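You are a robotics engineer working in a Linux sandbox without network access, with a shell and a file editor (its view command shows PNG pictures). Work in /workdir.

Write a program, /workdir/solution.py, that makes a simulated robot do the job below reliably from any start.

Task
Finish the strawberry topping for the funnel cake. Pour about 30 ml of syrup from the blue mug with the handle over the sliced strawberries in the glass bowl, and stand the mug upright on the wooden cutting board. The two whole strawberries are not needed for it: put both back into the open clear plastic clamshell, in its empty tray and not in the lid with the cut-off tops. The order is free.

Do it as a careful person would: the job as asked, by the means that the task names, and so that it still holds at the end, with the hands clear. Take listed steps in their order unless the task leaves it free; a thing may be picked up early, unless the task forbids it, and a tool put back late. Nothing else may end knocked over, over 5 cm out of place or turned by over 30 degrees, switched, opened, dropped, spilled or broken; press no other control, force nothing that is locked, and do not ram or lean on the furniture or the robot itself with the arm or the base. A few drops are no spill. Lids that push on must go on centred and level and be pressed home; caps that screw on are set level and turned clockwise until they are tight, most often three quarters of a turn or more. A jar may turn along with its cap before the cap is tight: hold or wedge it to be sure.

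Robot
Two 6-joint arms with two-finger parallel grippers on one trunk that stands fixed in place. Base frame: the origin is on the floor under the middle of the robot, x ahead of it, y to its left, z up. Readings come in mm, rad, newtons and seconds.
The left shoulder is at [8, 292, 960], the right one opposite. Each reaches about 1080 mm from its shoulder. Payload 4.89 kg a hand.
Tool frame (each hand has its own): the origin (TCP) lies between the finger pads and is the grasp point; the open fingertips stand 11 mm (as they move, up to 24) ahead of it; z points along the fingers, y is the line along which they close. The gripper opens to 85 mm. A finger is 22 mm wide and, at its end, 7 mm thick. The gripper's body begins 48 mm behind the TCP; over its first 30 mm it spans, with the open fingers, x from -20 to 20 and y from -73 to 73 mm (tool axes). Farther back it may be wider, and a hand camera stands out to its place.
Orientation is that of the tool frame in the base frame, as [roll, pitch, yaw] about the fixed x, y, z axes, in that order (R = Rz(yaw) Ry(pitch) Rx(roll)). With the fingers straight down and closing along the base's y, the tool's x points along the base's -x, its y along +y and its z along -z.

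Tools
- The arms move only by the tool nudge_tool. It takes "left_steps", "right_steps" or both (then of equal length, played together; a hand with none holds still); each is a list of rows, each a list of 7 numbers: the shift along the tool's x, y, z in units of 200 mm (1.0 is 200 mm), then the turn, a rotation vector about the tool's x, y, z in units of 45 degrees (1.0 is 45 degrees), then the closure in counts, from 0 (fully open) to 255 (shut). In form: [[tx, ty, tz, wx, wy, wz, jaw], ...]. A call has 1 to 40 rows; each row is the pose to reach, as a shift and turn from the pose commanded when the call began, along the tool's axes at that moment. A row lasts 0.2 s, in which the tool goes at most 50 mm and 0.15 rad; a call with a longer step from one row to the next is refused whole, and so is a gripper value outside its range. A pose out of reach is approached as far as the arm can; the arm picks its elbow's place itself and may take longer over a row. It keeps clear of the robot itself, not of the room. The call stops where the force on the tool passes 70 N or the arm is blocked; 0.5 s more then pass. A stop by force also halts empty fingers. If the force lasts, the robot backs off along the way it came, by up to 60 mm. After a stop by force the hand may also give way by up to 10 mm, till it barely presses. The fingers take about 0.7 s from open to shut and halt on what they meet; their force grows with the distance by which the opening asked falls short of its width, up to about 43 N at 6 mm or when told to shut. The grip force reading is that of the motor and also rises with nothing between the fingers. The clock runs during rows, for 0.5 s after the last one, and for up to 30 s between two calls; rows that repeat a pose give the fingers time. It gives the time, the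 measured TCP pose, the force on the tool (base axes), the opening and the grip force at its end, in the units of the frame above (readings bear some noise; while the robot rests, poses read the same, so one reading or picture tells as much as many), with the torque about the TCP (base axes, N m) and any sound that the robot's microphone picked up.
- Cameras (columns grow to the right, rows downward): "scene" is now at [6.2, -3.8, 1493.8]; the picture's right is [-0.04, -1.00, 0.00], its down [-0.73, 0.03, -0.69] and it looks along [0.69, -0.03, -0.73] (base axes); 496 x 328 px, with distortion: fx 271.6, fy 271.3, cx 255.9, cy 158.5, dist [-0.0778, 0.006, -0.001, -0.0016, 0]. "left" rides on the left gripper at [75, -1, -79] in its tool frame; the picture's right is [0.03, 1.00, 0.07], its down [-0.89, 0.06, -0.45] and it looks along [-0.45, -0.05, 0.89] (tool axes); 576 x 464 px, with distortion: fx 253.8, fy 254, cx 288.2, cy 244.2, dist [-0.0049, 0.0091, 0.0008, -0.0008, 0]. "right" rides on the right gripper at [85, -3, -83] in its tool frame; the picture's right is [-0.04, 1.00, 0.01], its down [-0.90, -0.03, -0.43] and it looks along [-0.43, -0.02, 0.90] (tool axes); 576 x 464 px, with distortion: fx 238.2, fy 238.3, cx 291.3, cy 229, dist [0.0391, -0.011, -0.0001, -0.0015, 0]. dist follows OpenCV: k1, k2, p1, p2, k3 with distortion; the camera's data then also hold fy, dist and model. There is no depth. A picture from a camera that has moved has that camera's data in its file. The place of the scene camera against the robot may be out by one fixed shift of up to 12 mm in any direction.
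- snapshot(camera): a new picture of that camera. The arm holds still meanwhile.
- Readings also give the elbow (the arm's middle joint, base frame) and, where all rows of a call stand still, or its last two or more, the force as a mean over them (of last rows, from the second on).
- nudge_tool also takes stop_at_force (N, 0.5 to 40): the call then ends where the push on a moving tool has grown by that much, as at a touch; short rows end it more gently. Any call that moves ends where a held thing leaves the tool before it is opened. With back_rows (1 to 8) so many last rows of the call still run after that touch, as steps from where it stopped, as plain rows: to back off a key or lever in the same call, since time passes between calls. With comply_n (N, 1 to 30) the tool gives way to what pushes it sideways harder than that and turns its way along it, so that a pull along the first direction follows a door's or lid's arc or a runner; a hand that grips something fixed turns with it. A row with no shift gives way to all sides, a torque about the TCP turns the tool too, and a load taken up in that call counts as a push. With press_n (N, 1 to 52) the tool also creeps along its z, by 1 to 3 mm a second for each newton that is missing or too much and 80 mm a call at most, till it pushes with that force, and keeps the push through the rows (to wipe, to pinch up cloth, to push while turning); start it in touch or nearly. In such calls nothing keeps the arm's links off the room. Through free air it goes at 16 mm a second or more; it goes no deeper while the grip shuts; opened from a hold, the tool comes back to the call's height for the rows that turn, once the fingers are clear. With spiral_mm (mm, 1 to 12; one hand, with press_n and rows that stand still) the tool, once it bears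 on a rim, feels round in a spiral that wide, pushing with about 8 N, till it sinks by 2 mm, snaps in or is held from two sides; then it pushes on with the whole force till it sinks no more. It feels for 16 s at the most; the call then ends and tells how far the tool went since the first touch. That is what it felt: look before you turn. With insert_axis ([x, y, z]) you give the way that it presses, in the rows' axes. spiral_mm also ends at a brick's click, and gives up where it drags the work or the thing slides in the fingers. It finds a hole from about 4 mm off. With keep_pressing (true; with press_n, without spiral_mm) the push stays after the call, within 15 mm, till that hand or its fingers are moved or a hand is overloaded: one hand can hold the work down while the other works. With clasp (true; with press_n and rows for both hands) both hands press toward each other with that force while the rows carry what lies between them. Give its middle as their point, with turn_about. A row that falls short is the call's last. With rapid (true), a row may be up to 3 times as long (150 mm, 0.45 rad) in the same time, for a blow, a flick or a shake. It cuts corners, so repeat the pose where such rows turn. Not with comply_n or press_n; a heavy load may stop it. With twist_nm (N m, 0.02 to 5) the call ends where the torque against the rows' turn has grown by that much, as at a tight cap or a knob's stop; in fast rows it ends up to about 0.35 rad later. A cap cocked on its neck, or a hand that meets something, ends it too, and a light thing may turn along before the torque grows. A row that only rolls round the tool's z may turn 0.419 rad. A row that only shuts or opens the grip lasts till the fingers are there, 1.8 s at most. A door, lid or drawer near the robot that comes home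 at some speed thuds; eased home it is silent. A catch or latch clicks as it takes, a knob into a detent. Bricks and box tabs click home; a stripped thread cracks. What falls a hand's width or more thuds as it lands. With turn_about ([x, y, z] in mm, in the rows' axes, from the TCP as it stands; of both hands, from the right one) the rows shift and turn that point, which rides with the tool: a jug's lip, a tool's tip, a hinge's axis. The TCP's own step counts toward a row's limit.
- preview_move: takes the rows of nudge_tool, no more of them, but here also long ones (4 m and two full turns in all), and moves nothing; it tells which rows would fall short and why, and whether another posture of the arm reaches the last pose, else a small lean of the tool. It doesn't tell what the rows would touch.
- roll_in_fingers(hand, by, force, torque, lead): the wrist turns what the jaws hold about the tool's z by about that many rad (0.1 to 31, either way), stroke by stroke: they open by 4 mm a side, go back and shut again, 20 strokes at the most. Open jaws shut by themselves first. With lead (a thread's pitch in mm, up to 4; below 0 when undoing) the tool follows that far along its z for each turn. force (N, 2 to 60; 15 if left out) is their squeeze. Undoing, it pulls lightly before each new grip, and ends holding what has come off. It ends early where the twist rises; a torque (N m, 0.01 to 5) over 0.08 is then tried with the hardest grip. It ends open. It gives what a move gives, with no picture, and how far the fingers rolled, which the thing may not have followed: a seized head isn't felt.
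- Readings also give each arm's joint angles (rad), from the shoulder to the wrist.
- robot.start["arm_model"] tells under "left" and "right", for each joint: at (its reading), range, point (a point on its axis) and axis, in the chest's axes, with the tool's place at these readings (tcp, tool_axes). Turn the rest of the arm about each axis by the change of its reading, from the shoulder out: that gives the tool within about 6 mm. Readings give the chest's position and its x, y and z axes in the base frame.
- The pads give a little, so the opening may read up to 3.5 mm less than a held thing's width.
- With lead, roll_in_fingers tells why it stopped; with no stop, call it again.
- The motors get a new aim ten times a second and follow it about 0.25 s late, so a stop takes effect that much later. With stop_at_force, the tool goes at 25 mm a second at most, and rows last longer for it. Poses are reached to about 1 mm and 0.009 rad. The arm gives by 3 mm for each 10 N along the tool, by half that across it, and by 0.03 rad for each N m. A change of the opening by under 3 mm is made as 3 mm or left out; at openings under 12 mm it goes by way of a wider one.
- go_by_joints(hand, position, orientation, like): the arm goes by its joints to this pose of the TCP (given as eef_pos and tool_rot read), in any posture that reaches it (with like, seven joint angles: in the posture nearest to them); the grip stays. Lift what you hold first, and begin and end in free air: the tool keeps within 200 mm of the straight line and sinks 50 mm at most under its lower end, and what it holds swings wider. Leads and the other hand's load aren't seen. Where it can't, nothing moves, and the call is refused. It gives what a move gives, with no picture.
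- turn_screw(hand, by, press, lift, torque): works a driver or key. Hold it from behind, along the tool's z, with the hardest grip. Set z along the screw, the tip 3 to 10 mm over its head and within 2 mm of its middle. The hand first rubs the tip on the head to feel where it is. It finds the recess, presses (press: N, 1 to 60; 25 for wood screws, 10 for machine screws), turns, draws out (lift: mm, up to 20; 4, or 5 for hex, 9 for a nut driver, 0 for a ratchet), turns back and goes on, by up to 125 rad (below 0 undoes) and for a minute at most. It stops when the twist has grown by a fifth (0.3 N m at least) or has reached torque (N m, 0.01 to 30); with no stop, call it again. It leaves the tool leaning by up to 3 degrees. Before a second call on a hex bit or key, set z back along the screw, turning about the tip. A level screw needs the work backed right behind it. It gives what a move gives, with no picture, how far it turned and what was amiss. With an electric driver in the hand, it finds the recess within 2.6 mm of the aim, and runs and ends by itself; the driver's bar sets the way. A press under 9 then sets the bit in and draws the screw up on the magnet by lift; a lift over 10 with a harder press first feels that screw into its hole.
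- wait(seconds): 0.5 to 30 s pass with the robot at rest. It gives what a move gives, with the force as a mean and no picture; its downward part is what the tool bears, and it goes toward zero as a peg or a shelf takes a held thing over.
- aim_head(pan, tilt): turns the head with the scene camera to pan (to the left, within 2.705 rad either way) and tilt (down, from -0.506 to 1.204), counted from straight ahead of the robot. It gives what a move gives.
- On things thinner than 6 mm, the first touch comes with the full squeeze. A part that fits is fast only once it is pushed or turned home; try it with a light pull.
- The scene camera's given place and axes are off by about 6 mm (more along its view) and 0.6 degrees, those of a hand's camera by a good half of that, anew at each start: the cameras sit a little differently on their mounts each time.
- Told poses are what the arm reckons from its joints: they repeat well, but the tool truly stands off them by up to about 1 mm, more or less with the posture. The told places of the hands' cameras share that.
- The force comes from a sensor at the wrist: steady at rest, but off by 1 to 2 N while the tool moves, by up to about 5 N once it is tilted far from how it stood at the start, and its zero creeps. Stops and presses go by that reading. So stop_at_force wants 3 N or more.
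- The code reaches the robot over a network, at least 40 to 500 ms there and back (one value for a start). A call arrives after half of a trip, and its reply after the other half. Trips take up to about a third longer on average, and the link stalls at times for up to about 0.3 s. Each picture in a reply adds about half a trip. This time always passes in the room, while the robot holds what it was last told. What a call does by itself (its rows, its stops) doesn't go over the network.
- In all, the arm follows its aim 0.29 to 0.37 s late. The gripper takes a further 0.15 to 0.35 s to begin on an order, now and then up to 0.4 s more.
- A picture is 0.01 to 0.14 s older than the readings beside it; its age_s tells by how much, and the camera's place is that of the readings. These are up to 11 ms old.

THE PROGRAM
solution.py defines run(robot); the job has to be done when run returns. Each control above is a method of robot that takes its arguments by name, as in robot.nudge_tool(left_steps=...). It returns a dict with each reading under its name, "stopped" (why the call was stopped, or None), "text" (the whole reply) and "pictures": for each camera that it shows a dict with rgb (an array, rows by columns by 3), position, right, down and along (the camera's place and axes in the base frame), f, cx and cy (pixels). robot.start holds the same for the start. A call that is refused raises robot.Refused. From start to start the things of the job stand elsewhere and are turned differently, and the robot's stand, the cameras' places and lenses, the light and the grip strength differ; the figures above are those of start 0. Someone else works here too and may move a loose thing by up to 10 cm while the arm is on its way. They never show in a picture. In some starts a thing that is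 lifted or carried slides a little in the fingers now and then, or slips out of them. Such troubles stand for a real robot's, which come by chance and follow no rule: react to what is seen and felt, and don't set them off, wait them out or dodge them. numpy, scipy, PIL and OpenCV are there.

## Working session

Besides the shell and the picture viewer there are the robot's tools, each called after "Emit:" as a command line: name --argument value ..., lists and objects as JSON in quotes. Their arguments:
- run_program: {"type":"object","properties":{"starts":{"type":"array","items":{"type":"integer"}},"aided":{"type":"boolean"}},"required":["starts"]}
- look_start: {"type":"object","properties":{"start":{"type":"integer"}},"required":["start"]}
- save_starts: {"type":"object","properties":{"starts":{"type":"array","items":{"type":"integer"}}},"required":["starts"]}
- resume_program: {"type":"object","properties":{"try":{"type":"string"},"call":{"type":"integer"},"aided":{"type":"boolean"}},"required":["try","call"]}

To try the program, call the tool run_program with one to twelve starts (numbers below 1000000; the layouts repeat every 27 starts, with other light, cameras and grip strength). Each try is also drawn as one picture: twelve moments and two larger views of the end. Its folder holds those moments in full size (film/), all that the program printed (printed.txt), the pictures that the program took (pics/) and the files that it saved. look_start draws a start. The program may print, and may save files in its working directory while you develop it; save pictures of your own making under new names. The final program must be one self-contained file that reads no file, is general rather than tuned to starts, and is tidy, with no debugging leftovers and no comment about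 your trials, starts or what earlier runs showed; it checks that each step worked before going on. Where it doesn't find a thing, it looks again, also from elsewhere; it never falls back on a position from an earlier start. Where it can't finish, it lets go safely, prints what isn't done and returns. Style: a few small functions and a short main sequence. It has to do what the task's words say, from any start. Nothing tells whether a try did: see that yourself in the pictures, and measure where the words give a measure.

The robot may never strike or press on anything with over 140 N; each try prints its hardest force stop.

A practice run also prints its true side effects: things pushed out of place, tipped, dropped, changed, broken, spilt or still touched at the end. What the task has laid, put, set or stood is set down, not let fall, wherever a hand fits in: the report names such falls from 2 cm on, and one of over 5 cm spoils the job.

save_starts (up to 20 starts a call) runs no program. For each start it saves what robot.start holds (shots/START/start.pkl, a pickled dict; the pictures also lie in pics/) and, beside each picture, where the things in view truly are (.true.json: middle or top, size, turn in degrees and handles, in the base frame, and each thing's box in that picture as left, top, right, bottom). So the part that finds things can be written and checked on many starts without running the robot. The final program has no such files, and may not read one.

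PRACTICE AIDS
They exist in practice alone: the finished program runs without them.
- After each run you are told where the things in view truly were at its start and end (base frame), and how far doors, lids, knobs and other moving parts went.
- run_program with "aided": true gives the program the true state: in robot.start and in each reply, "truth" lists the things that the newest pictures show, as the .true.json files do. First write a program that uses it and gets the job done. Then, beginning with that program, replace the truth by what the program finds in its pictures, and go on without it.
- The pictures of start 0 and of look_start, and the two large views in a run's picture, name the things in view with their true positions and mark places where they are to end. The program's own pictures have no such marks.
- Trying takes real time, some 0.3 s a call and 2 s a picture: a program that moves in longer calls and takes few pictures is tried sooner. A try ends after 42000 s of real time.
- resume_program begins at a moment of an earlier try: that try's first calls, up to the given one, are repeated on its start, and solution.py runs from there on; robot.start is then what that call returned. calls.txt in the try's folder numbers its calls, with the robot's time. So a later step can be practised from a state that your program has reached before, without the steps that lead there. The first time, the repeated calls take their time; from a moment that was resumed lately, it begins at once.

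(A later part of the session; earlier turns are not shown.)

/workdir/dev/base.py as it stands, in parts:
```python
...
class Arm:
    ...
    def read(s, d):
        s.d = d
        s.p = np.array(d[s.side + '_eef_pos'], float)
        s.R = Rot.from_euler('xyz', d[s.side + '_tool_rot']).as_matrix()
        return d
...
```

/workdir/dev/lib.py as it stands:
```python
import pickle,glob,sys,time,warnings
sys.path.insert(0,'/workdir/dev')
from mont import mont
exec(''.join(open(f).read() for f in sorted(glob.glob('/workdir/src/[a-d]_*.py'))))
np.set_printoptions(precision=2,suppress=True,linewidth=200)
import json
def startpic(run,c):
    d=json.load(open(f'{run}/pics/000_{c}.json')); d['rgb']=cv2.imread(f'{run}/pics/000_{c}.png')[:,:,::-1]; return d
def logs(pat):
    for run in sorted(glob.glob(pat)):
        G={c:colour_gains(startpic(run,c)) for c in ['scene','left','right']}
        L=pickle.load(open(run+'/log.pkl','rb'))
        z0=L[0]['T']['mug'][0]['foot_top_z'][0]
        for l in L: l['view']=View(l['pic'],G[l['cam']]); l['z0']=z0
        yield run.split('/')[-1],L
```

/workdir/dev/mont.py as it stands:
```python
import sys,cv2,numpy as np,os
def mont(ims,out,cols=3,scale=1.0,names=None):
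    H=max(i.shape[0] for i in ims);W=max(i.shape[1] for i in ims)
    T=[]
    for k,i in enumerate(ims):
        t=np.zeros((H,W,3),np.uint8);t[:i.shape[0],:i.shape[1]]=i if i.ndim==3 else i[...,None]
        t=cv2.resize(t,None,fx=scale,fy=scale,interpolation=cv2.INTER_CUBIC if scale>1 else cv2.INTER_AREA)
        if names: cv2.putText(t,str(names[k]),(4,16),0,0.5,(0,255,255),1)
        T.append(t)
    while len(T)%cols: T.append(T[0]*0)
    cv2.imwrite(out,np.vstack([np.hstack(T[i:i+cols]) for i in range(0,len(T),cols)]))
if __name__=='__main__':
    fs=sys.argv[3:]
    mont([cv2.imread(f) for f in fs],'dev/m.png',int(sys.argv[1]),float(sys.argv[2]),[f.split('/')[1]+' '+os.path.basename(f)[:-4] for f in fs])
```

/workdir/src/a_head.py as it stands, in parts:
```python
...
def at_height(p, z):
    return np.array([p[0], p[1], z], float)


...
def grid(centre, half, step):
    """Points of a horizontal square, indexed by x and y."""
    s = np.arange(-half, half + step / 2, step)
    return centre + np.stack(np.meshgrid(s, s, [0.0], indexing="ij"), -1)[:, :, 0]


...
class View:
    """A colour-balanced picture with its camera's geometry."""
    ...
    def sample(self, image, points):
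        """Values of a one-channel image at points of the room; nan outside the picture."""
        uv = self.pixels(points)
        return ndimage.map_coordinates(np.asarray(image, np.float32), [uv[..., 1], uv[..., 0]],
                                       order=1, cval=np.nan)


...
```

```bash
cd /workdir && grep -v option runs/011_start30/notes.txt | cut -c1-190 | head -135
```

```text
left at [ 399.7  600.7 1249.8] err [-0.3  0.7 -0.2] 85.0 0.0 [-0.845, -0.267, 0.0, 1.522, 1.257, 1.571, 0.494] [-0.3, -0.5, 0.6] None
right at [ 796.  -151.6 1206.3] err [-0.5  0.8 -0.1] 85.0 0.1 [-0.002, 0.539, 0.0, 0.866, 1.566, 0.977, 1.854] [-1.4, 1.5, 1.0] None
LOOK 0 [('mug', [446.0, -458.0, 950.0], -139.0, 0), (' bowl', [772.0, -117.0, 946.0], -95.0, 0), ('berry', [494.0, 22.0, 915.0], -95.0, 85), ('shell', [1097.0, 326.0, 921.0], -50.0, 0), ('be
board [ 769.3 -119.1  918. ] 391.57 539.01 99.3
right at [ 709.1 -265.7 1068.6] err [-0.2 -0.6  0.6] 85.0 0.1 [0.031, 0.396, 0.0, 1.283, 1.679, 1.571, 1.976] [0.0, 0.1, 0.4] None
right at [ 709.7 -265.2  962.3] err [ 0.4 -0.1 -0.7] 85.0 0.1 [0.031, 0.457, 0.0, 1.468, 1.922, 1.573, 1.986] [0.3, -0.2, 0.8] None
right at [ 710.2 -265.4  931.2] err [ 0.5 -0.2 38.2] 85.0 0.5 [0.031, 0.487, 0.0, 1.511, 1.995, 1.573, 1.986] [-0.4, -0.3, 1.3] stopped in row 19 (right hand): the force on the tool changed 
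right at [ 708.1 -265.2 1067.5] err [-1.2 -0.1 -0.5] 85.0 0.1 [0.033, 0.396, 0.0, 1.283, 1.676, 1.573, 1.986] [0.5, -0.1, 0.1] None
board [ 769.5 -119.3  920.2] 389.52 535.99 98.33
counter 902.2 bowl [ 773.3 -117.7  970.2] spot [ 709.3 -265.1  918. ]
right at [ 490.7 -400.3 1208.6] err [0.3 0.3 0. ] 85.0 0.1 [-0.639, -0.333, 0.0, 1.772, 1.361, 0.96, 1.431] [-1.0, 1.2, 1.3] None
LOOK 1 [('mug', [446.0, -458.0, 950.0], -139.0, 0), (' bowl', [772.0, -117.0, 946.0], -95.0, 0), ('berry', [494.0, 22.0, 915.0], -95.0, 85), ('shell', [1097.0, 326.0, 921.0], -50.0, 0), ('be
pool [ 463.5 -450.5  953.2]
right at [ 450.7 -470.3 1093. ] err [ 0.1 -1.1 -0.6] 85.0 0.0 [-0.881, -0.417, 0.0, 2.096, 1.534, 0.976, 1.323] [-1.0, 1.5, 1.7] None
LOOK 2 [('mug', [446.0, -458.0, 950.0], -139.0, 0), (' bowl', [772.0, -117.0, 946.0], -95.0, 0), ('berry', [494.0, 22.0, 915.0], -95.0, 85), ('shell', [1097.0, 326.0, 921.0], -50.0, 0), ('be
fit_mug [ 463.6 -449.  1003.9] [-0.  -0.1] 56.61 120 106
right at [ 480.3 -459.5 1040.3] err [-0.2  0.2  1.1] 85.0 0.0 [-0.454, 0.159, 0.0, 1.627, 1.182, 1.51, 0.091] [0.4, 0.6, -1.1] None
LOOK 3 [('mug', [446.0, -458.0, 950.0], -139.0, 0), (' bowl', [772.0, -117.0, 946.0], -95.0, 0), ('berry', [494.0, 22.0, 915.0], -95.0, 85), ('shell', [1097.0, 326.0, 921.0], -50.0, 0), ('be
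fit_mug [ 462.  -442.7 1003.6] [0.6 0. ] 56.89 120 105
right at [ 451.3 -464.2 1039.1] err [ 0.5  0.2 -0.1] 85.0 0.1 [-0.871, -0.407, 0.0, 2.238, 1.71, 0.97, 1.358] [-1.1, 1.4, 1.1] None
LOOK 4 [('mug', [446.0, -458.0, 950.0], -139.0, 0), (' bowl', [772.0, -117.0, 946.0], -95.0, 0), ('berry', [494.0, 22.0, 915.0], -95.0, 85), ('shell', [1097.0, 326.0, 921.0], -50.0, 0), ('be
fit_mug [ 463.  -449.4 1003.9] [-0.2 -0.1] 57.17 120 99
camera error [ 3.8  4.4 -5.5] [ 459.7 -446.5  997.2]
right at [ 459.2 -446.6 1021.9] err [-0.5 -0.1 -0.3] 85.0 0.0 [-0.813, -0.386, 0.0, 2.279, 1.806, 0.967, 1.414] [-1.6, 0.9, 0.8] None
right at [ 459.2 -447.   973.3] err [ 0.  -0.4  0.1] 85.0 0.0 [-0.813, -0.323, 0.0, 2.377, 1.965, 0.967, 1.415] [-1.4, 1.2, 2.2] None
right at [ 459.3 -447.1  973.5] err [ 0.1 -0.1  0.2] 78.8 24.7 [-0.812, -0.323, 0.0, 2.377, 1.967, 0.967, 1.415] [-1.6, 0.8, 2.2] None
LOOK 5 [('mug', [446.0, -458.0, 950.0], -139.0, 0), (' bowl', [772.0, -117.0, 946.0], -95.0, 0), ('berry', [494.0, 22.0, 915.0], -95.0, 85), ('shell', [1097.0, 326.0, 921.0], -50.0, 0), ('be
fit_mug [ 459.7 -446.9  997.4] [-0.  -0.1] 57.39 91 106
right at [ 459.5 -446.9  988.5] err [0.2 0.2 0. ] 78.8 24.6 [-0.813, -0.344, 0.0, 2.347, 1.915, 0.965, 1.415] [-1.4, 1.3, -3.5] None
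right at [ 459.  -446.4  988.5] err [-0.5  0.5  0. ] 78.8 24.2 [-0.75, -0.171, 0.0, 2.159, 1.646, 1.058, 0.942] [-0.7, 1.4, -3.9] None
right at [ 459.7 -446.7 1008.3] err [ 0.7 -0.3 -0.2] 78.8 24.5 [-0.75, -0.183, 0.0, 2.112, 1.574, 1.058, 0.935] [-1.1, 1.6, -4.0] None
right at [ 612.4 -336.  1008. ] err [ 0.  -0.2 -0.3] 78.8 25.0 [-0.354, 0.126, 0.0, 1.878, 1.904, 0.972, 1.393] [-1.1, 1.2, -3.5] None
right at [ 612.6 -336.2 1054.8] err [ 0.2 -0.2 -0.4] 78.8 24.7 [-0.358, 0.086, 0.0, 1.798, 1.778, 0.965, 1.388] [-0.7, 1.2, -4.2] None
right at [ 709.6 -265.8 1055.4] err [ 0.1 -0.5  0.2] 78.8 25.0 [-0.188, 0.312, 0.0, 1.55, 1.88, 0.958, 1.604] [-1.1, 1.0, -3.3] None
LOOK 6 [('mug', [703.0, -282.0, 1032.0], -112.0, 0), (' bowl', [772.0, -117.0, 946.0], -95.0, 0), ('berry', [494.0, 22.0, 915.0], -95.0, 85), ('shell', [1097.0, 326.0, 921.0], -50.0, 0), ('b
fit_mug [ 709.7 -266.2 1079.2] [ 0.3 -0.4] 56.77 89 96
grip [-0.4 -0.1 -0.1] [-0.2 -0.1 -0.2] ml 120.87
LOOK 7 [('mug', [703.0, -282.0, 1032.0], -112.0, 0), (' bowl', [772.0, -117.0, 946.0], -95.0, 0), ('berry', [494.0, 22.0, 915.0], -95.0, 85), ('shell', [1097.0, 326.0, 921.0], -50.0, 0), ('b
poured 0.0 bowl [ 769.7 -111.9  970.2] spot [ 709.5 -263.3  920.2]
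right at [ 709.5 -263.2 1055.2] err [ 0.1  0.1 -0.2] 78.8 24.6 [-0.183, 0.316, 0.0, 1.543, 1.869, 0.965, 1.59] [-0.9, 0.9, -3.5] None
right at [ 797.7 -162.4 1039.1] err [0.3 0.5 0.6] 78.8 24.9 [0.241, 0.518, 0.0, 1.384, 2.379, 1.822, 1.78] [-1.6, -0.6, -3.5] None
LOOK 8 [('mug', [800.0, -188.0, 1028.0], -118.0, 45), (' bowl', [772.0, -117.0, 946.0], -95.0, 0), ('berry', [494.0, 22.0, 915.0], -95.0, 85), ('shell', [1097.0, 326.0, 921.0], -50.0, 0), ('
bowl at ready [-2.1 -7.8  0. ] side 0.7 brim 59.41 tilt 64.96
right at [ 795.  -160.4 1032. ] err [-0.4 -1.2 -0.6] 78.8 24.7 [0.307, 0.55, 0.0, 1.435, 2.532, 2.039, 1.731] [-1.5, -0.6, -3.4] None
right at [ 795.1 -158.1 1031.5] err [ 0.1  0.4 -0.3] 78.8 24.7 [0.323, 0.562, 0.0, 1.431, 2.55, 2.082, 1.73] [-1.9, -0.6, -3.7] None
right at [ 709.7 -263.2 1056.5] err [0.3 0.1 1.1] 78.8 24.3 [-0.182, 0.316, 0.0, 1.539, 1.868, 0.965, 1.59] [-0.7, 1.1, -3.8] None
LOOK 9 [('mug', [704.0, -274.0, 1031.0], -111.0, 7), (' bowl', [772.0, -117.0, 946.0], -95.0, 0), ('berry', [494.0, 22.0, 915.0], -95.0, 85), ('shell', [1097.0, 326.0, 921.0], -50.0, 0), ('b
fit_mug [ 709.3 -263.7 1078.9] [-1.1 -6.3] 58.0 91 109
grip [-1.5 -0.7  0.4] [-0.2 -6.5 -0.1] ml 116.13
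LOOK 10 [('mug', [704.0, -274.0, 1031.0], -111.0, 7), (' bowl', [772.0, -117.0, 946.0], -95.0, 0), ('berry', [494.0, 22.0, 915.0], -95.0, 85), ('shell', [1097.0, 326.0, 921.0], -50.0, 0), ('
poured 4.74 bowl [ 769.  -112.1  970.2] spot [ 709.5 -263.3  920.2]
right at [ 709.9 -265.8 1056.5] err [ 0.4 -0.4 -0. ] 78.8 25.2 [-0.15, 0.321, 0.0, 1.497, 1.843, 1.072, 1.627] [-0.1, 0.8, -3.9] None
right at [ 795.9 -163.  1040.7] err [-0.   0.6  0.6] 78.8 24.7 [0.284, 0.545, 0.0, 1.353, 2.346, 1.97, 1.82] [-1.3, -0.9, -3.9] None
LOOK 11 [('mug', [797.0, -190.0, 1033.0], -124.0, 51), (' bowl', [772.0, -117.0, 946.0], -95.0, 0), ('berry', [494.0, 22.0, 915.0], -95.0, 85), ('shell', [1097.0, 326.0, 921.0], -50.0, 0), (
bowl at ready [-2.3 -8.   0. ] side 0.7 brim 60.21 tilt 69.43
right at [ 793.3 -159.9 1034.5] err [-0.4 -0.5  0.1] 78.8 24.9 [0.347, 0.585, 0.0, 1.391, 2.477, 2.18, 1.775] [-1.8, -0.8, -4.6] None
right at [ 792.8 -157.2 1032.6] err [ 0.5 -0.2  0.2] 78.8 25.3 [0.374, 0.611, 0.0, 1.407, 2.562, 2.279, 1.742] [-2.0, -0.9, -3.5] None
right at [ 792.2 -156.4 1032.6] err [-0.1  0.6  0.2] 78.8 25.3 [0.379, 0.614, 0.0, 1.4, 2.546, 2.29, 1.754] [-1.9, -0.9, -3.6] None
right at [ 709.8 -266.2 1056.2] err [ 0.3 -0.8 -0.3] 78.8 25.0 [-0.148, 0.321, 0.0, 1.497, 1.847, 1.079, 1.628] [0.0, 1.0, -2.6] None
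LOOK 12 [('mug', [704.0, -280.0, 1032.0], -111.0, 1), (' bowl', [772.0, -116.0, 946.0], -95.0, 0), ('berry', [494.0, 22.0, 915.0], -95.0, 85), ('shell', [1097.0, 326.0, 921.0], -50.0, 0), ('
fit_mug [ 710.5 -264.  1079.9] [0.7 0. ] 72.78 94 109
grip [-0.7 -0.1 -0.6] [-0.5 -6.5 -0.4] ml 58.91
LOOK 13 [('mug', [704.0, -280.0, 1032.0], -111.0, 1), (' bowl', [772.0, -116.0, 946.0], -95.0, 0), ('berry', [494.0, 22.0, 915.0], -95.0, 85), ('shell', [1097.0, 326.0, 921.0], -50.0, 0), ('
poured 61.96 bowl [ 775.8 -113.8  970.2] spot [ 709.5 -263.3  920.2]
right at [ 708.9 -264.9 1056.1] err [-0.   0.5  0. ] 78.8 24.9 [-0.15, 0.318, 0.0, 1.506, 1.855, 1.07, 1.637] [-0.3, 0.8, -2.6] None
right at [ 709.3 -266.2 1005.9] err [ 0.4 -0.8 -0.4] 78.8 24.4 [-0.152, 0.354, 0.0, 1.59, 1.974, 1.07, 1.635] [-0.7, 0.8, -2.6] None
right at [ 709.1 -265.4  992.4] err [-0.2  0.8 11.1] 78.8 24.5 [-0.15, 0.367, 0.0, 1.611, 2.007, 1.072, 1.637] [-0.7, 0.8, -1.7] stopped in row 13 (right hand): the force on the tool changed
right at [ 709.1 -265.3  992.4] err [0.  0.1 0. ] 85.0 0.1 [-0.15, 0.367, 0.0, 1.611, 2.007, 1.072, 1.637] [-0.7, 0.8, 0.9] None
right at [ 708.8 -265.4 1062. ] err [-0.3 -0.1 -0.4] 85.0 0.1 [-0.15, 0.314, 0.0, 1.494, 1.836, 1.072, 1.628] [-0.7, 0.7, 0.5] None
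right at [ 704.7 -285.4 1062.4] err [-0.1 -0.4  0.4] 85.0 0.1 [-0.183, 0.302, 0.0, 1.506, 1.817, 1.07, 1.59] [-0.6, 1.3, 0.9] None
LOOK 14 [('mug', [702.0, -278.0, 968.0], -111.0, 0), (' bowl', [772.0, -116.0, 946.0], -95.0, 0), ('berry', [494.0, 22.0, 915.0], -95.0, 85), ('shell', [1097.0, 326.0, 921.0], -50.0, 0), ('b
fit_mug [ 708.9 -262.1 1015. ] [ 0.1 -0.1] 71.15 120 97
right at [ 398.2 -597.9 1250.3] err [-1.8  2.1  0.3] 85.0 0.0 [-0.843, -0.274, 0.0, 1.525, 1.255, 1.569, 0.506] [0.5, 0.1, -0.2] None
left at [ 788.7  393.9 1208.2] err [0.4 0.6 0.5] 85.0 0.1 [-0.342, 0.384, 0.0, 1.091, 1.621, 0.977, 1.829] [0.1, 1.9, -0.4] None
LOOK 15 [('mug', [702.0, -278.0, 968.0], -111.0, 0), (' bowl', [772.0, -116.0, 946.0], -94.0, 0), ('berry', [494.0, 22.0, 915.0], -95.0, 85), ('shell', [1097.0, 326.0, 921.0], -50.0, 0), ('b
heap [ 767.7 -166.8  922.2]
heap [1194.1  241.7  922.2]
left at [1000.4  269.2 1039.6] err [-0.1  0.   1.9] 85.0 0.1 [-0.007, 0.894, 0.0, 0.794, 2.29, 1.478, 3.012] [1.5, 0.6, 1.3] None
LOOK 16 [('mug', [702.0, -278.0, 968.0], -111.0, 0), (' bowl', [772.0, -116.0, 946.0], -94.0, 0), ('berry', [494.0, 22.0, 915.0], -95.0, 85), ('shell', [1097.0, 326.0, 921.0], -50.0, 0), ('b
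tray score 19.76 6.54
tray [1098.1  329.3  902.2] -49.0 []
left at [ 495.6  148.8 1204.5] err [-1.   1.4 -3.2] 85.0 0.0 [-0.003, -0.145, 0.0, 1.665, 1.543, 0.96, 1.602] [-0.1, 1.0, -0.8] None
LOOK 17 [('mug', [702.0, -278.0, 968.0], -111.0, 0), (' bowl', [772.0, -116.0, 946.0], -95.0, 0), ('berry', [494.0, 22.0, 915.0], -95.0, 85), ('shell', [1097.0, 326.0, 921.0], -50.0, 0), ('b
seen berry [497.   21.9 920.2] 861.75 28.72 37.14
left at [ 496.4   39.6 1017.4] err [ 0.1 -0.  -0.3] 85.0 0.0 [0.229, 0.11, 0.0, 1.918, 2.094, 0.965, 1.693] [-0.8, 1.1, -0.6] None
LOOK 18 [('mug', [702.0, -278.0, 968.0], -111.0, 0), (' bowl', [772.0, -116.0, 946.0], -94.0, 0), ('berry', [494.0, 22.0, 915.0], -95.0, 85), ('shell', [1097.0, 326.0, 921.0], -50.0, 0), ('b
berry [495.4  21.6 920.2] 28.54 35.75 172.91 slant 2.5 -25.46
left at [ 495.5   21.4 1017.5] err [ 0.1 -0.2  0.3] 85.0 0.1 [0.51, 0.236, 0.0, 1.628, 1.864, 1.566, 0.407] [0.5, 0.5, 0.6] None
left at [ 495.6   21.5 1017.5] err [0.1 0.1 0. ] 56.3 0.0 [0.51, 0.236, 0.0, 1.628, 1.864, 1.566, 0.407] [0.7, 0.7, 0.4] None
left at [495.6  21.5 987.3] err [ 0.2 -0.1  0.1] 56.3 0.0 [0.515, 0.26, 0.0, 1.679, 1.943, 1.578, 0.412] [0.5, 0.7, 0.9] None
LOOK 19 [('mug', [702.0, -278.0, 968.0], -111.0, 0), (' bowl', [772.0, -115.0, 946.0], -94.0, 0), ('berry', [494.0, 22.0, 915.0], -95.0, 85), ('shell', [1097.0, 326.0, 921.0], -50.0, 0), ('b
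left at [495.3  21.2 931.1] err [-0.3 -0.3 -0.1] 56.3 0.0 [0.515, 0.318, 0.0, 1.763, 2.08, 1.578, 0.412] [0.0, 0.0, 0.7] None
left at [495.3  21.2 931.1] err [0. 0. 0.] 42.3 0.1 [0.515, 0.318, 0.0, 1.763, 2.08, 1.578, 0.412] [0.0, 0.3, 0.5] None
left at [495.3  21.2 931.1] err [0. 0. 0.] 39.2 0.1 [0.515, 0.318, 0.0, 1.763, 2.08, 1.578, 0.412] [0.0, 0.1, 0.4] None
left at [495.3  21.2 931.1] err [0. 0. 0.] 36.4 0.1 [0.515, 0.318, 0.0, 1.763, 2.08, 1.578, 0.412] [0.0, 0.0, 0.6] None
left at [495.3  21.2 931.1] err [0. 0. 0.] 32.5 0.0 [0.515, 0.318, 0.0, 1.763, 2.08, 1.578, 0.412] [0.1, 0.0, 0.6] None
left at [495.3  21.2 931.1] err [0. 0. 0.] 29.7 0.4 [0.515, 0.318, 0.0, 1.763, 2.08, 1.578, 0.412] [-0.2, 0.3, 0.5] None
left at [495.3  21.3 931.3] err [0.  0.1 0.2] 28.0 4.7 [0.515, 0.318, 0.0, 1.761, 2.08, 1.578, 0.412] [-0.1, 0.0, 1.3] None
left at [ 495.1   22.3 1017.1] err [-0.3  0.7 -0.1] 28.0 4.4 [0.508, 0.236, 0.0, 1.63, 1.862, 1.564, 0.412] [0.1, 0.0, -0.6] None
left at [ 992.8  296.8 1039. ] err [ 0.4 -1.1  1.3] 28.0 4.8 [-0.035, 0.853, 0.0, 0.871, 2.335, 1.478, 3.004] [1.3, 0.6, 0.3] None
LOOK 20 [('mug', [702.0, -278.0, 968.0], -111.0, 0), (' bowl', [771.0, -116.0, 946.0], -95.0, 0), ('berry', [1003.0, 295.0, 1027.0], 87.0, 50), ('shell', [1097.0, 326.0, 921.0], -50.0, 0), (
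tray score 18.75 7.7
tray [1099.4  329.5  902.2] -50.0 []
left at [1079.2  343.9 1003.1] err [-0.1  0.5 -0.9] 28.0 4.7 [-0.084, 1.107, 0.0, 0.578, 2.459, 1.457, 3.026] [2.2, 0.9, 0.4] None
left at [1119.7  340.3  961.6] err [-1.9  0.1  0. ] 28.0 4.9 [-0.075, 1.417, 0.0, 0.059, 2.26, 1.47, 3.04] [1.7, 0.7, -0.2] None
left at [1121.9  340.5  937.1] err [2.2 0.2 0.5] 28.0 4.9 [-0.075, 1.422, 0.0, 0.11, 2.316, 1.47, 3.04] [1.9, 1.2, 0.6] None
left at [1121.9  340.5  937.1] err [0. 0. 0.] 44.4 0.1 [-0.075, 1.422, 0.0, 0.11, 2.316, 1.47, 3.04] [2.2, 1.2, 0.7] None
left at [1120.1  339.9  961. ] err [-1.5 -0.3 -0.6] 44.4 0.1 [-0.075, 1.419, 0.0, 0.056, 2.258, 1.463, 3.033] [2.1, 0.2, 0.4] None
left at [1081.1  343.6 1004.5] err [1.8 0.2 0.5] 44.4 0.1 [-0.084, 1.114, 0.0, 0.562, 2.452, 1.457, 3.028] [2.8, 1.0, 0.6] None
left at [1080.4  343.3 1005.1] err [-0.7 -0.3  0.6] 85.0 0.1 [-0.084, 1.112, 0.0, 0.565, 2.452, 1.457, 3.028] [2.1, 0.9, 0.6] None
left at [ 992.8  297.  1037.4] err [-0.  -0.4 -0.3] 85.0 0.0 [-0.037, 0.857, 0.0, 0.867, 2.33, 1.477, 3.014] [2.0, 0.5, 0.7] None
LOOK 21 [('mug', [702.0, -278.0, 968.0], -111.0, 0), (' bowl', [771.0, -116.0, 946.0], -94.0, 0), ('berry', [1150.0, 334.0, 917.0], 77.0, 85), ('shell', [1097.0, 326.0, 921.0], -50.0, 0), ('
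tray score 22.89 6.48
tray [1099.3  328.2  902.2] -49.0 [(array([1152.4,  335.7,  920.2]), 992.25, 28.429377769315355, 42.699216487846826)]
left at [ 496.3  149.1 1207.6] err [-0.3  1.7 -0.1] 85.0 0.0 [-0.003, -0.14, 0.0, 1.649, 1.527, 0.963, 1.597] [-0.9, 1.2, -1.0] None
LOOK 22 [('mug', [702.0, -278.0, 968.0], -111.0, 0), (' bowl', [771.0, -116.0, 946.0], -94.0, 0), ('berry', [1150.0, 334.0, 917.0], 77.0, 85), ('shell', [1097.0, 326.0, 921.0], -50.0, 0), ('
seen berry [828.9  73.1 920.2] 699.75 26.09 33.08
left at [ 822.2   88.8 1016.4] err [-0.6 -0.9 -1.3] 85.0 0.1 [0.08, 0.693, 0.0, 1.11, 1.979, 0.983, 1.887] [-0.1, 1.8, 0.3] None
LOOK 23 [('mug', [702.0, -278.0, 968.0], -111.0, 0), (' bowl', [771.0, -116.0, 946.0], -94.0, 0), ('berry', [1150.0, 334.0, 917.0], 77.0, 85), ('shell', [1097.0, 326.0, 921.0], -50.0, 0), ('
berry [824.8  74.6 920.2] 26.84 28.67 -177.89 slant 0.95 -1.89
left at [ 824.6   74.9 1017.7] err [-0.2  0.3  0.5] 85.0 0.1 [0.265, 0.92, 0.0, 0.543, 1.464, 1.576, 2.033] [0.8, 0.5, 0.4] None
left at [ 824.5   75.1 1017.7] err [-0.1  0.2  0. ] 56.3 0.1 [0.265, 0.92, 0.0, 0.543, 1.464, 1.576, 2.033] [0.7, 0.4, 0.6] None
left at [825.1  74.4 986.7] err [ 0.3 -0.2 -0.5] 56.3 0.0 [0.264, 0.911, 0.0, 0.637, 1.552, 1.567, 2.032] [0.1, 0.2, 1.1] None
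LOOK 24 [('mug', [702.0, -278.0, 968.0], -111.0, 0), (' bowl', [771.0, -116.0, 946.0], -94.0, 0), ('berry', [1150.0, 334.0, 917.0], 77.0, 85), ('shell', [1097.0, 326.0, 921.0], -50.0, 0), ('
left at [824.7  74.5 940. ] err [-0.4  0.1  8.8] 56.3 0.2 [0.264, 0.918, 0.0, 0.747, 1.667, 1.569, 2.032] [0.0, -0.3, 1.9] stopped in row 18 (left hand): the force on the tool changed by as 
TROUBLE a finger met something beside the strawberry
left at [824.7  74.5 940. ] err [0. 0. 0.] 66.5 0.0 [0.264, 0.916, 0.0, 0.747, 1.667, 1.569, 2.032] [0.2, -0.2, 0.8] None
left at [ 825.6   74.6 1079.9] err [ 0.9  0.1 -0.1] 66.5 0.0 [0.262, 1.035, 0.0, 0.157, 1.189, 1.567, 2.032] [0.5, 0.2, -0.1] None
left at [ 825.4   74.8 1079.9] err [-0.2  0.2  0. ] 85.0 0.1 [0.262, 1.035, 0.0, 0.155, 1.189, 1.567, 2.032] [0.7, 0.1, -0.2] None
left at [ 993.6  297.3 1037.9] err [-0.   0.3  0.2] 85.0 0.1 [-0.037, 0.859, 0.0, 0.862, 2.325, 1.475, 3.009] [1.4, 0.4, 0.3] None
LOOK 25 [('mug', [702.0, -278.0, 968.0], -111.0, 0), (' bowl', [771.0, -116.0, 946.0], -94.0, 0), ('berry', [1150.0, 334.0, 917.0], 77.0, 85), ('shell', [1097.0, 326.0, 921.0], -50.0, 0), ('
tray score 22.04 6.43
tray [1098.9  328.7  902.2] -49.0 [(array([1152.8,  335.7,  920.2]), 992.25, 28.285647878628094, 43.28198808704747)]
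left at [ 496.1  146.5 1206.2] err [-0.5 -0.9 -1.5] 85.0 0.1 [0.002, -0.143, 0.0, 1.662, 1.548, 0.96, 1.613] [-0.7, 1.6, -0.4] None
LOOK 26 [('mug', [702.0, -278.0, 968.0], -111.0, 0), (' bowl', [771.0, -116.0, 946.0], -94.0, 0), ('berry', [1150.0, 334.0, 917.0], 77.0, 85), ('shell', [1097.0, 326.0, 921.0], -50.0, 0), ('
```

```bash
cd /workdir && cat >> dev/lib.py <<'E'
def note(*a): pass
def looks(run):
    out=[]
    with open(run+'/looks.pkl','rb') as f:
        while True:
            try: l=pickle.load(f)
            except EOFError: return out
            l['view']=View(l['pic'],l['gains']); l['view'].eye=l['eye']; out.append(l)
def bgr(v): return np.ascontiguousarray(np.clip(v.rgb,0,255).astype(np.uint8)[:,:,::-1])
E
cat > dev/lk.py <<'E'
from lib import *
# lk.py cols scale run:i,j,k ...
ims=[];names=[]
for a in sys.argv[3:]:
    r,k=a.split(':')
    for run in sorted(glob.glob('runs/'+r)):
        L=looks(run)
        for i in (range(len(L)) if k=='all' else map(int,k.split(','))): ims.append(bgr(L[i]['view']));names.append(f'{run[5:]} {i}')
mont(ims,'dev/m.png',int(sys.argv[1]),float(sys.argv[2]),names)
E
python3 dev/lk.py 3 0.9 011_start30:7,8,11,13,14,23
```

```text
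(no output)
```

View /workdir/dev/m.png

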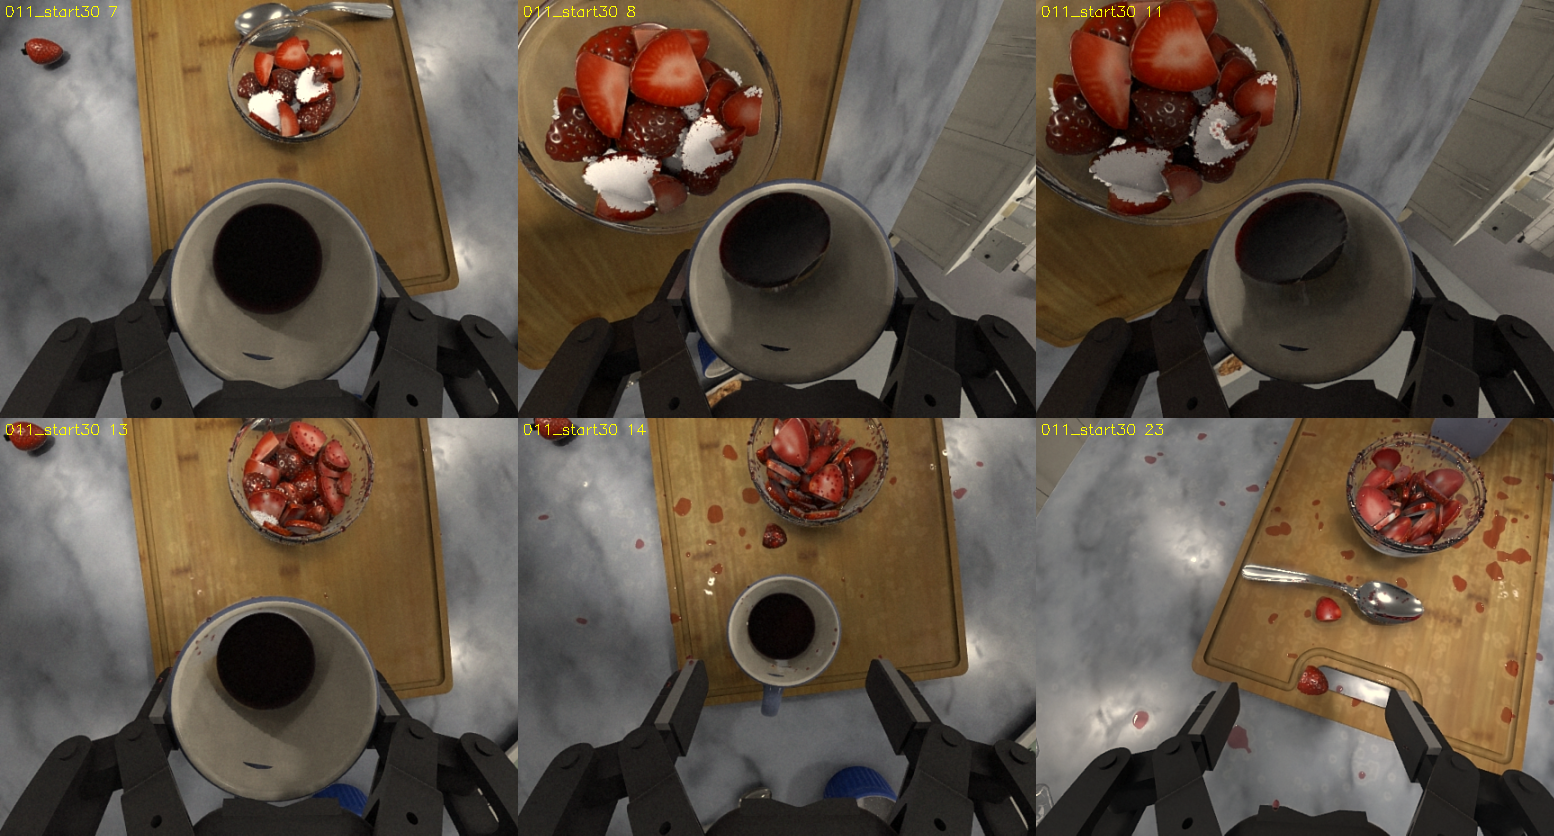

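```bash
cd /workdir && grep -E "^grip|poured|ready" runs/011_start43/notes.txt; python3 - <<'E'
import sys; sys.path.insert(0,'dev')
from lib import *
ims=[];names=[]
def crop(v,b):
    g=grid(np.array(b,float)+[0,0,10],100,0.8)[::-1,::-1]
    im=np.nan_to_num(np.stack([v.sample(v.rgb[...,k],g) for k in (2,1,0)],-1)); return (im*110/np.median(im[...,1][im[...,1]>0])).clip(0,255).astype(np.uint8)
for run,L in logs('runs/010*'):
    for l in L:
        if l['tag'] in ('hand_watch61','hand_placed') and run[-2:]!='43':
            ims.append(crop(l['view'],l['T']['glass bowl'][0]['centre']));names.append(run[-2:]+l['tag'][4:])
L=looks('runs/011_start43'); 
for i in (10,11,12): ims.append(crop(L[i]['view'],[898,-70,940]));names.append('011_43 %d'%i)
for r in sorted(glob.glob('runs/00[4789]*')):
    try: L=pickle.load(open(r+'/log.pkl','rb'))
    except: continue
    print(r,[l['tag'] for l in L])
mont(ims,'dev/m.png',7,1.0,names)
E
```

```text
grip [-0.1 -0.2  0.3] [ 0.  -0.1  0. ] ml 133.23
poured 0.0 bowl [893.7 -63.5 965.1] spot [ 821.8 -216.5  915.1]
bowl at ready [  4.3 -10.7   0. ] side 0.7 brim 57.37 tilt 62.73
grip [-0.3 -0.2  0.5] [ 0.  -0.6  0. ] ml 103.97
poured 29.25 bowl [899.7 -64.6 965.1] spot [ 821.8 -216.5  915.1]
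runs/004_start5 ['above', 'around', 'gripped', 'lifted', 'over', 'over', 20, 20, 35, 35, 42, 42, 46, 46, 50, 50, 52, 52, 54, 54, 56, 56, 58, 58, 60, 60, 62, 62, 'late', 'late', 'back', 'back', 'placed']
runs/008_start29 ['scene', 'board', 'bowl', 'mugA', 'mugB', 'mugC', 'hand_g', 'hand_watch', 'hand_0', 'hand_30', 'hand_48', 'hand_watch48', 'hand_58', 'hand_watch58', 'hand_scene', 'hand_0b', 'hand_61', 'hand_watch61', 'hand_0c', 'hand_placed', 'berry', 'berry', 'clamA', 'clamB', 'clamC']
runs/008_start31 ['scene', 'board', 'bowl', 'mugA', 'mugB', 'mugC', 'hand_g', 'hand_watch', 'hand_0', 'hand_30', 'hand_48', 'hand_watch48', 'hand_58', 'hand_watch58', 'hand_scene', 'hand_0b', 'hand_61', 'hand_watch61', 'hand_0c', 'hand_placed', 'berry', 'berry', 'clamA', 'clamB', 'clamC']
```

View /workdir/dev/m.png

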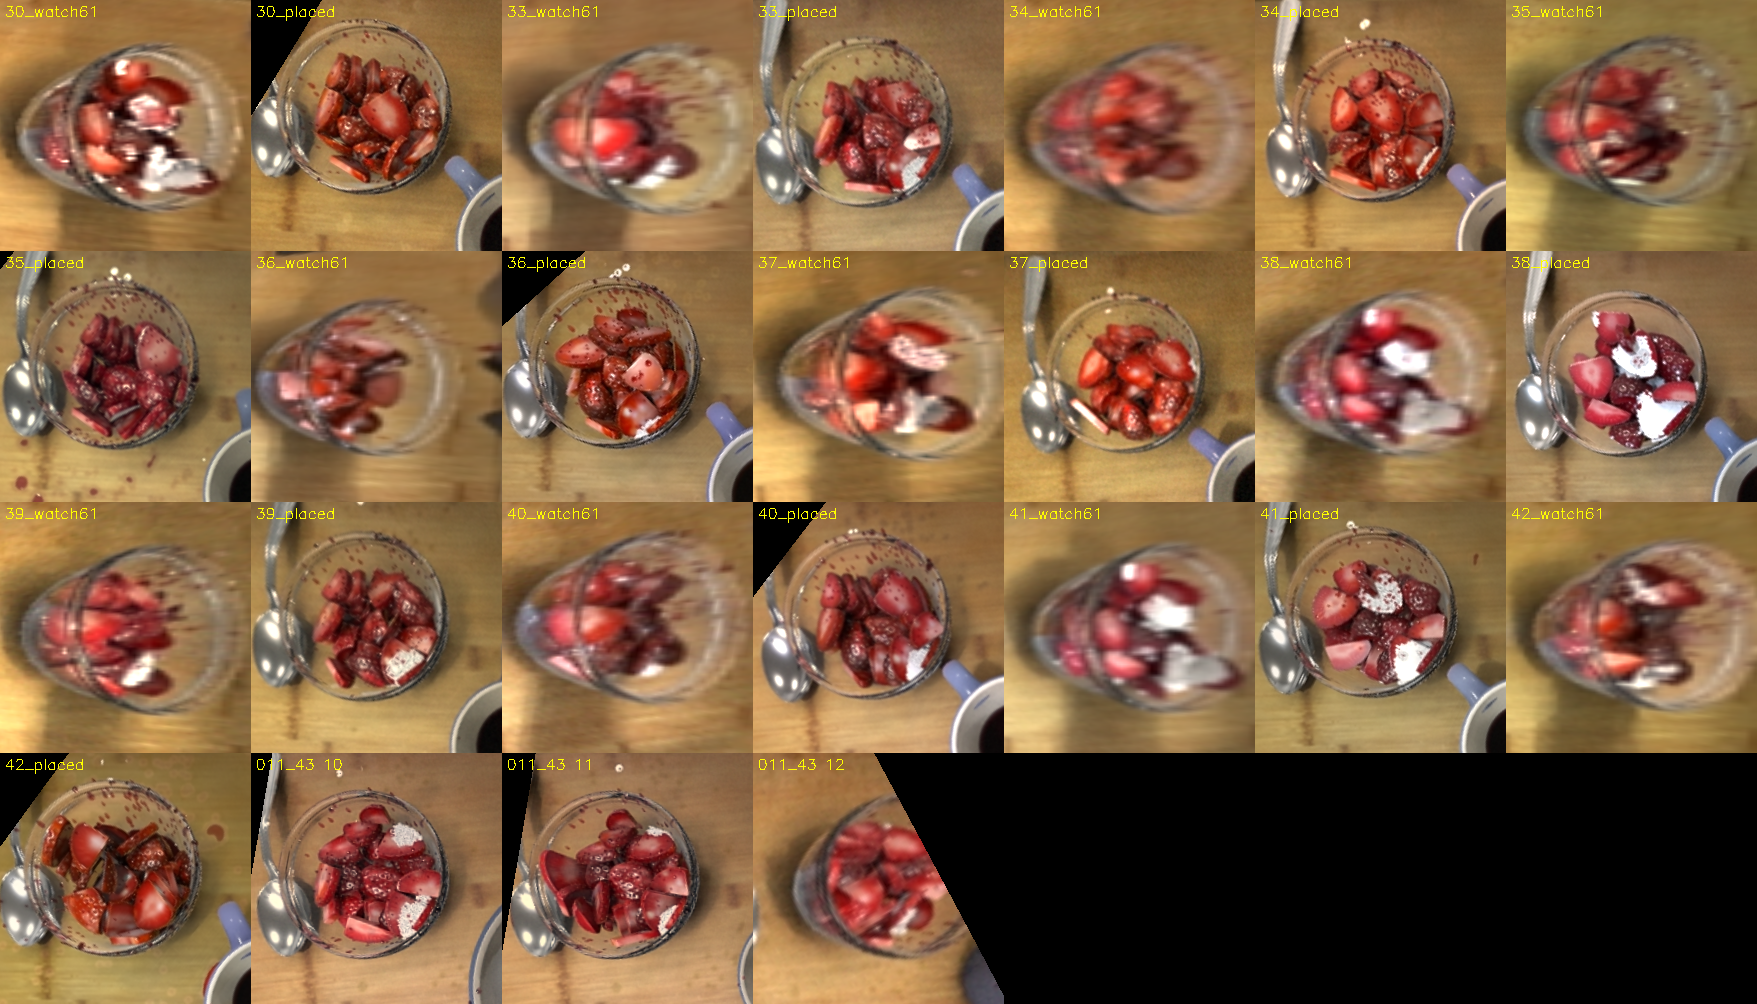

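```bash
cd /workdir && sed -n 36,62p runs/011_start30/calls.txt | cut -c1-150; cat > dev/x1.py <<'E'

def run(robot):
    arm = Arm(robot, 'right'); arm.jaw = 255; arm.gains = 1.0
    for k in range(6):
        arm.read(robot.wait(seconds=5)); arm.look()
    arm.rest = (at_height(arm.p, 991.5), arm.R)
    arm.set_down(85)
    for k in range(6):
        arm.look(); arm.read(robot.wait(seconds=5))
_init = Arm.__init__
def init(self, robot, side):
    if side not in robot.start.get('pictures', {}) or side + '_eef_pos' not in robot.start:
        d = robot.wait(seconds=0.5); d['pictures'] = robot.snapshot(camera=side)['pictures']; robot.start.update(d)
    robot.start.setdefault('arm_model', {'left': {'point': [[60, 420, 0]]}, 'right': {'point': [[60, -420, 0]]}})
    _init(self, robot, side)
Arm.__init__ = init
E
python3 dev/build.py dev/x1.py
```

```text
36 73.2 s nudge_tool
37 79.8 s nudge_tool
38 81.5 s wait
39 81.6 s snapshot
40 82.0 s snapshot
41 83.2 s nudge_tool
42 83.4 s preview_move
43 83.6 s preview_move
44 87.7 s nudge_tool
45 87.9 s snapshot
46 97.1 s nudge_tool
47 105.9 s nudge_tool
48 107.5 s nudge_tool
49 114.7 s nudge_tool
50 116.3 s wait
51 116.5 s snapshot
52 116.9 s snapshot
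53 118.1 s nudge_tool
54 119.8 s nudge_tool
55 123.1 s nudge_tool
56 124.7 s nudge_tool
57 126.7 s nudge_tool
58 127.6 s nudge_tool
59 127.8 s snapshot
60 131.2 s nudge_tool
61 135.3 s nudge_tool
62 135.4 s snapshot
910 lines
```

Emit:
resume_program --try "011_start30" --call 50 --aided true

```text
start 30: the program ran to its end; ended at 199 s after 31 calls; force stops 0; side effects: spilled 8 ml or g; something was spilt; picture: runs/012_start30/film.png
truly, at the start (base frame, mm): mug middle [446.0, -458.0, 950.0], turned -139.0 degrees; glass bowl middle [772.0, -117.0, 946.0], turned -95.0 degrees; cutting board top [683.0, -138.0, 920.0], turned -95.0 degrees; strawberry middle [494.0, 22.0, 915.0], turned -95.0 degrees; strawberry clamshell middle [1097.0, 326.0, 921.0], turned -50.0 degrees; strawberry middle [574.0, 364.0, 923.0], turned 0.0 degrees
truly, at the end (base frame, mm): mug middle [703.0, -279.0, 968.0], turned -111.0 degrees; glass bowl middle [772.0, -116.0, 946.0], turned -95.0 degrees; cutting board top [683.0, -138.0, 920.0], turned -95.0 degrees; strawberry middle [494.0, 22.0, 915.0], turned -95.0 degrees; strawberry clamshell middle [1097.0, 326.0, 921.0], turned -50.0 degrees; strawberry middle [574.0, 364.0, 923.0], turned 0.0 degrees; strawberry slice middle [757.0, -157.0, 946.0], turned 174.0 degrees; strawberry slice middle [723.0, -164.0, 925.0], turned -117.0 degrees; strawberry slice middle [764.0, -149.0, 945.0], turned 1.0 degrees; strawberry slice middle [738.0, -134.0, 941.0], turned -134.0 degrees; strawberry slice middle [781.0, -153.0, 938.0], turned -88.0 degrees; strawberry slice middle [794.0, -141.0, 953.0], turned -124.0 degrees; strawberry slice middle [770.0, -132.0, 943.0], turned 66.0 degrees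; strawberry slice middle [760.0, -120.0, 948.0], turned 177.0 degrees; strawberry slice middle [791.0, -139.0, 948.0], turned -119.0 degrees; strawberry slice middle [726.0, -109.0, 954.0], turned -64.0 degrees
truly, parts that move: top utensil unit drawer slides from 0 (shut) to 475 (open) mm: 0 at the start, 0 to 0 on the way, 0 at the end; second utensil unit drawer slides from 0 (shut) to 475 (open) mm: 0 at the start, 0 to 0 on the way, 0 at the end
```

```bash
cd /workdir && cat > dev/bw.py <<'E'
from lib import *
# bw.py cols half run:idx  -> crops round the bowl
ims=[];names=[]
for a in sys.argv[3:]:
    r,k=a.split(':')
    for run in sorted(glob.glob('runs/'+r)):
        L=looks(run); b=[t['centre'] for l in L for t in l['truth'] if t['name']=='glass bowl'][0]
        for i in (range(len(L)) if k=='all' else map(int,k.split(','))):
            v=L[i]['view']; h=float(sys.argv[2]); g=grid(np.array(b,float),h,h/140)[::-1,::-1]
            im=np.nan_to_num(np.stack([v.sample(v.rgb[...,c],g) for c in (2,1,0)],-1))
            ims.append((im*110/np.median(im[...,1][im[...,1]>0])).clip(0,255).astype(np.uint8));names.append(f'{run[5:]} {i}')
mont(ims,'dev/m.png',int(sys.argv[1]),1.0,names)
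E
python3 dev/bw.py 6 130 012_start30:all
```

```text
(no output)
```

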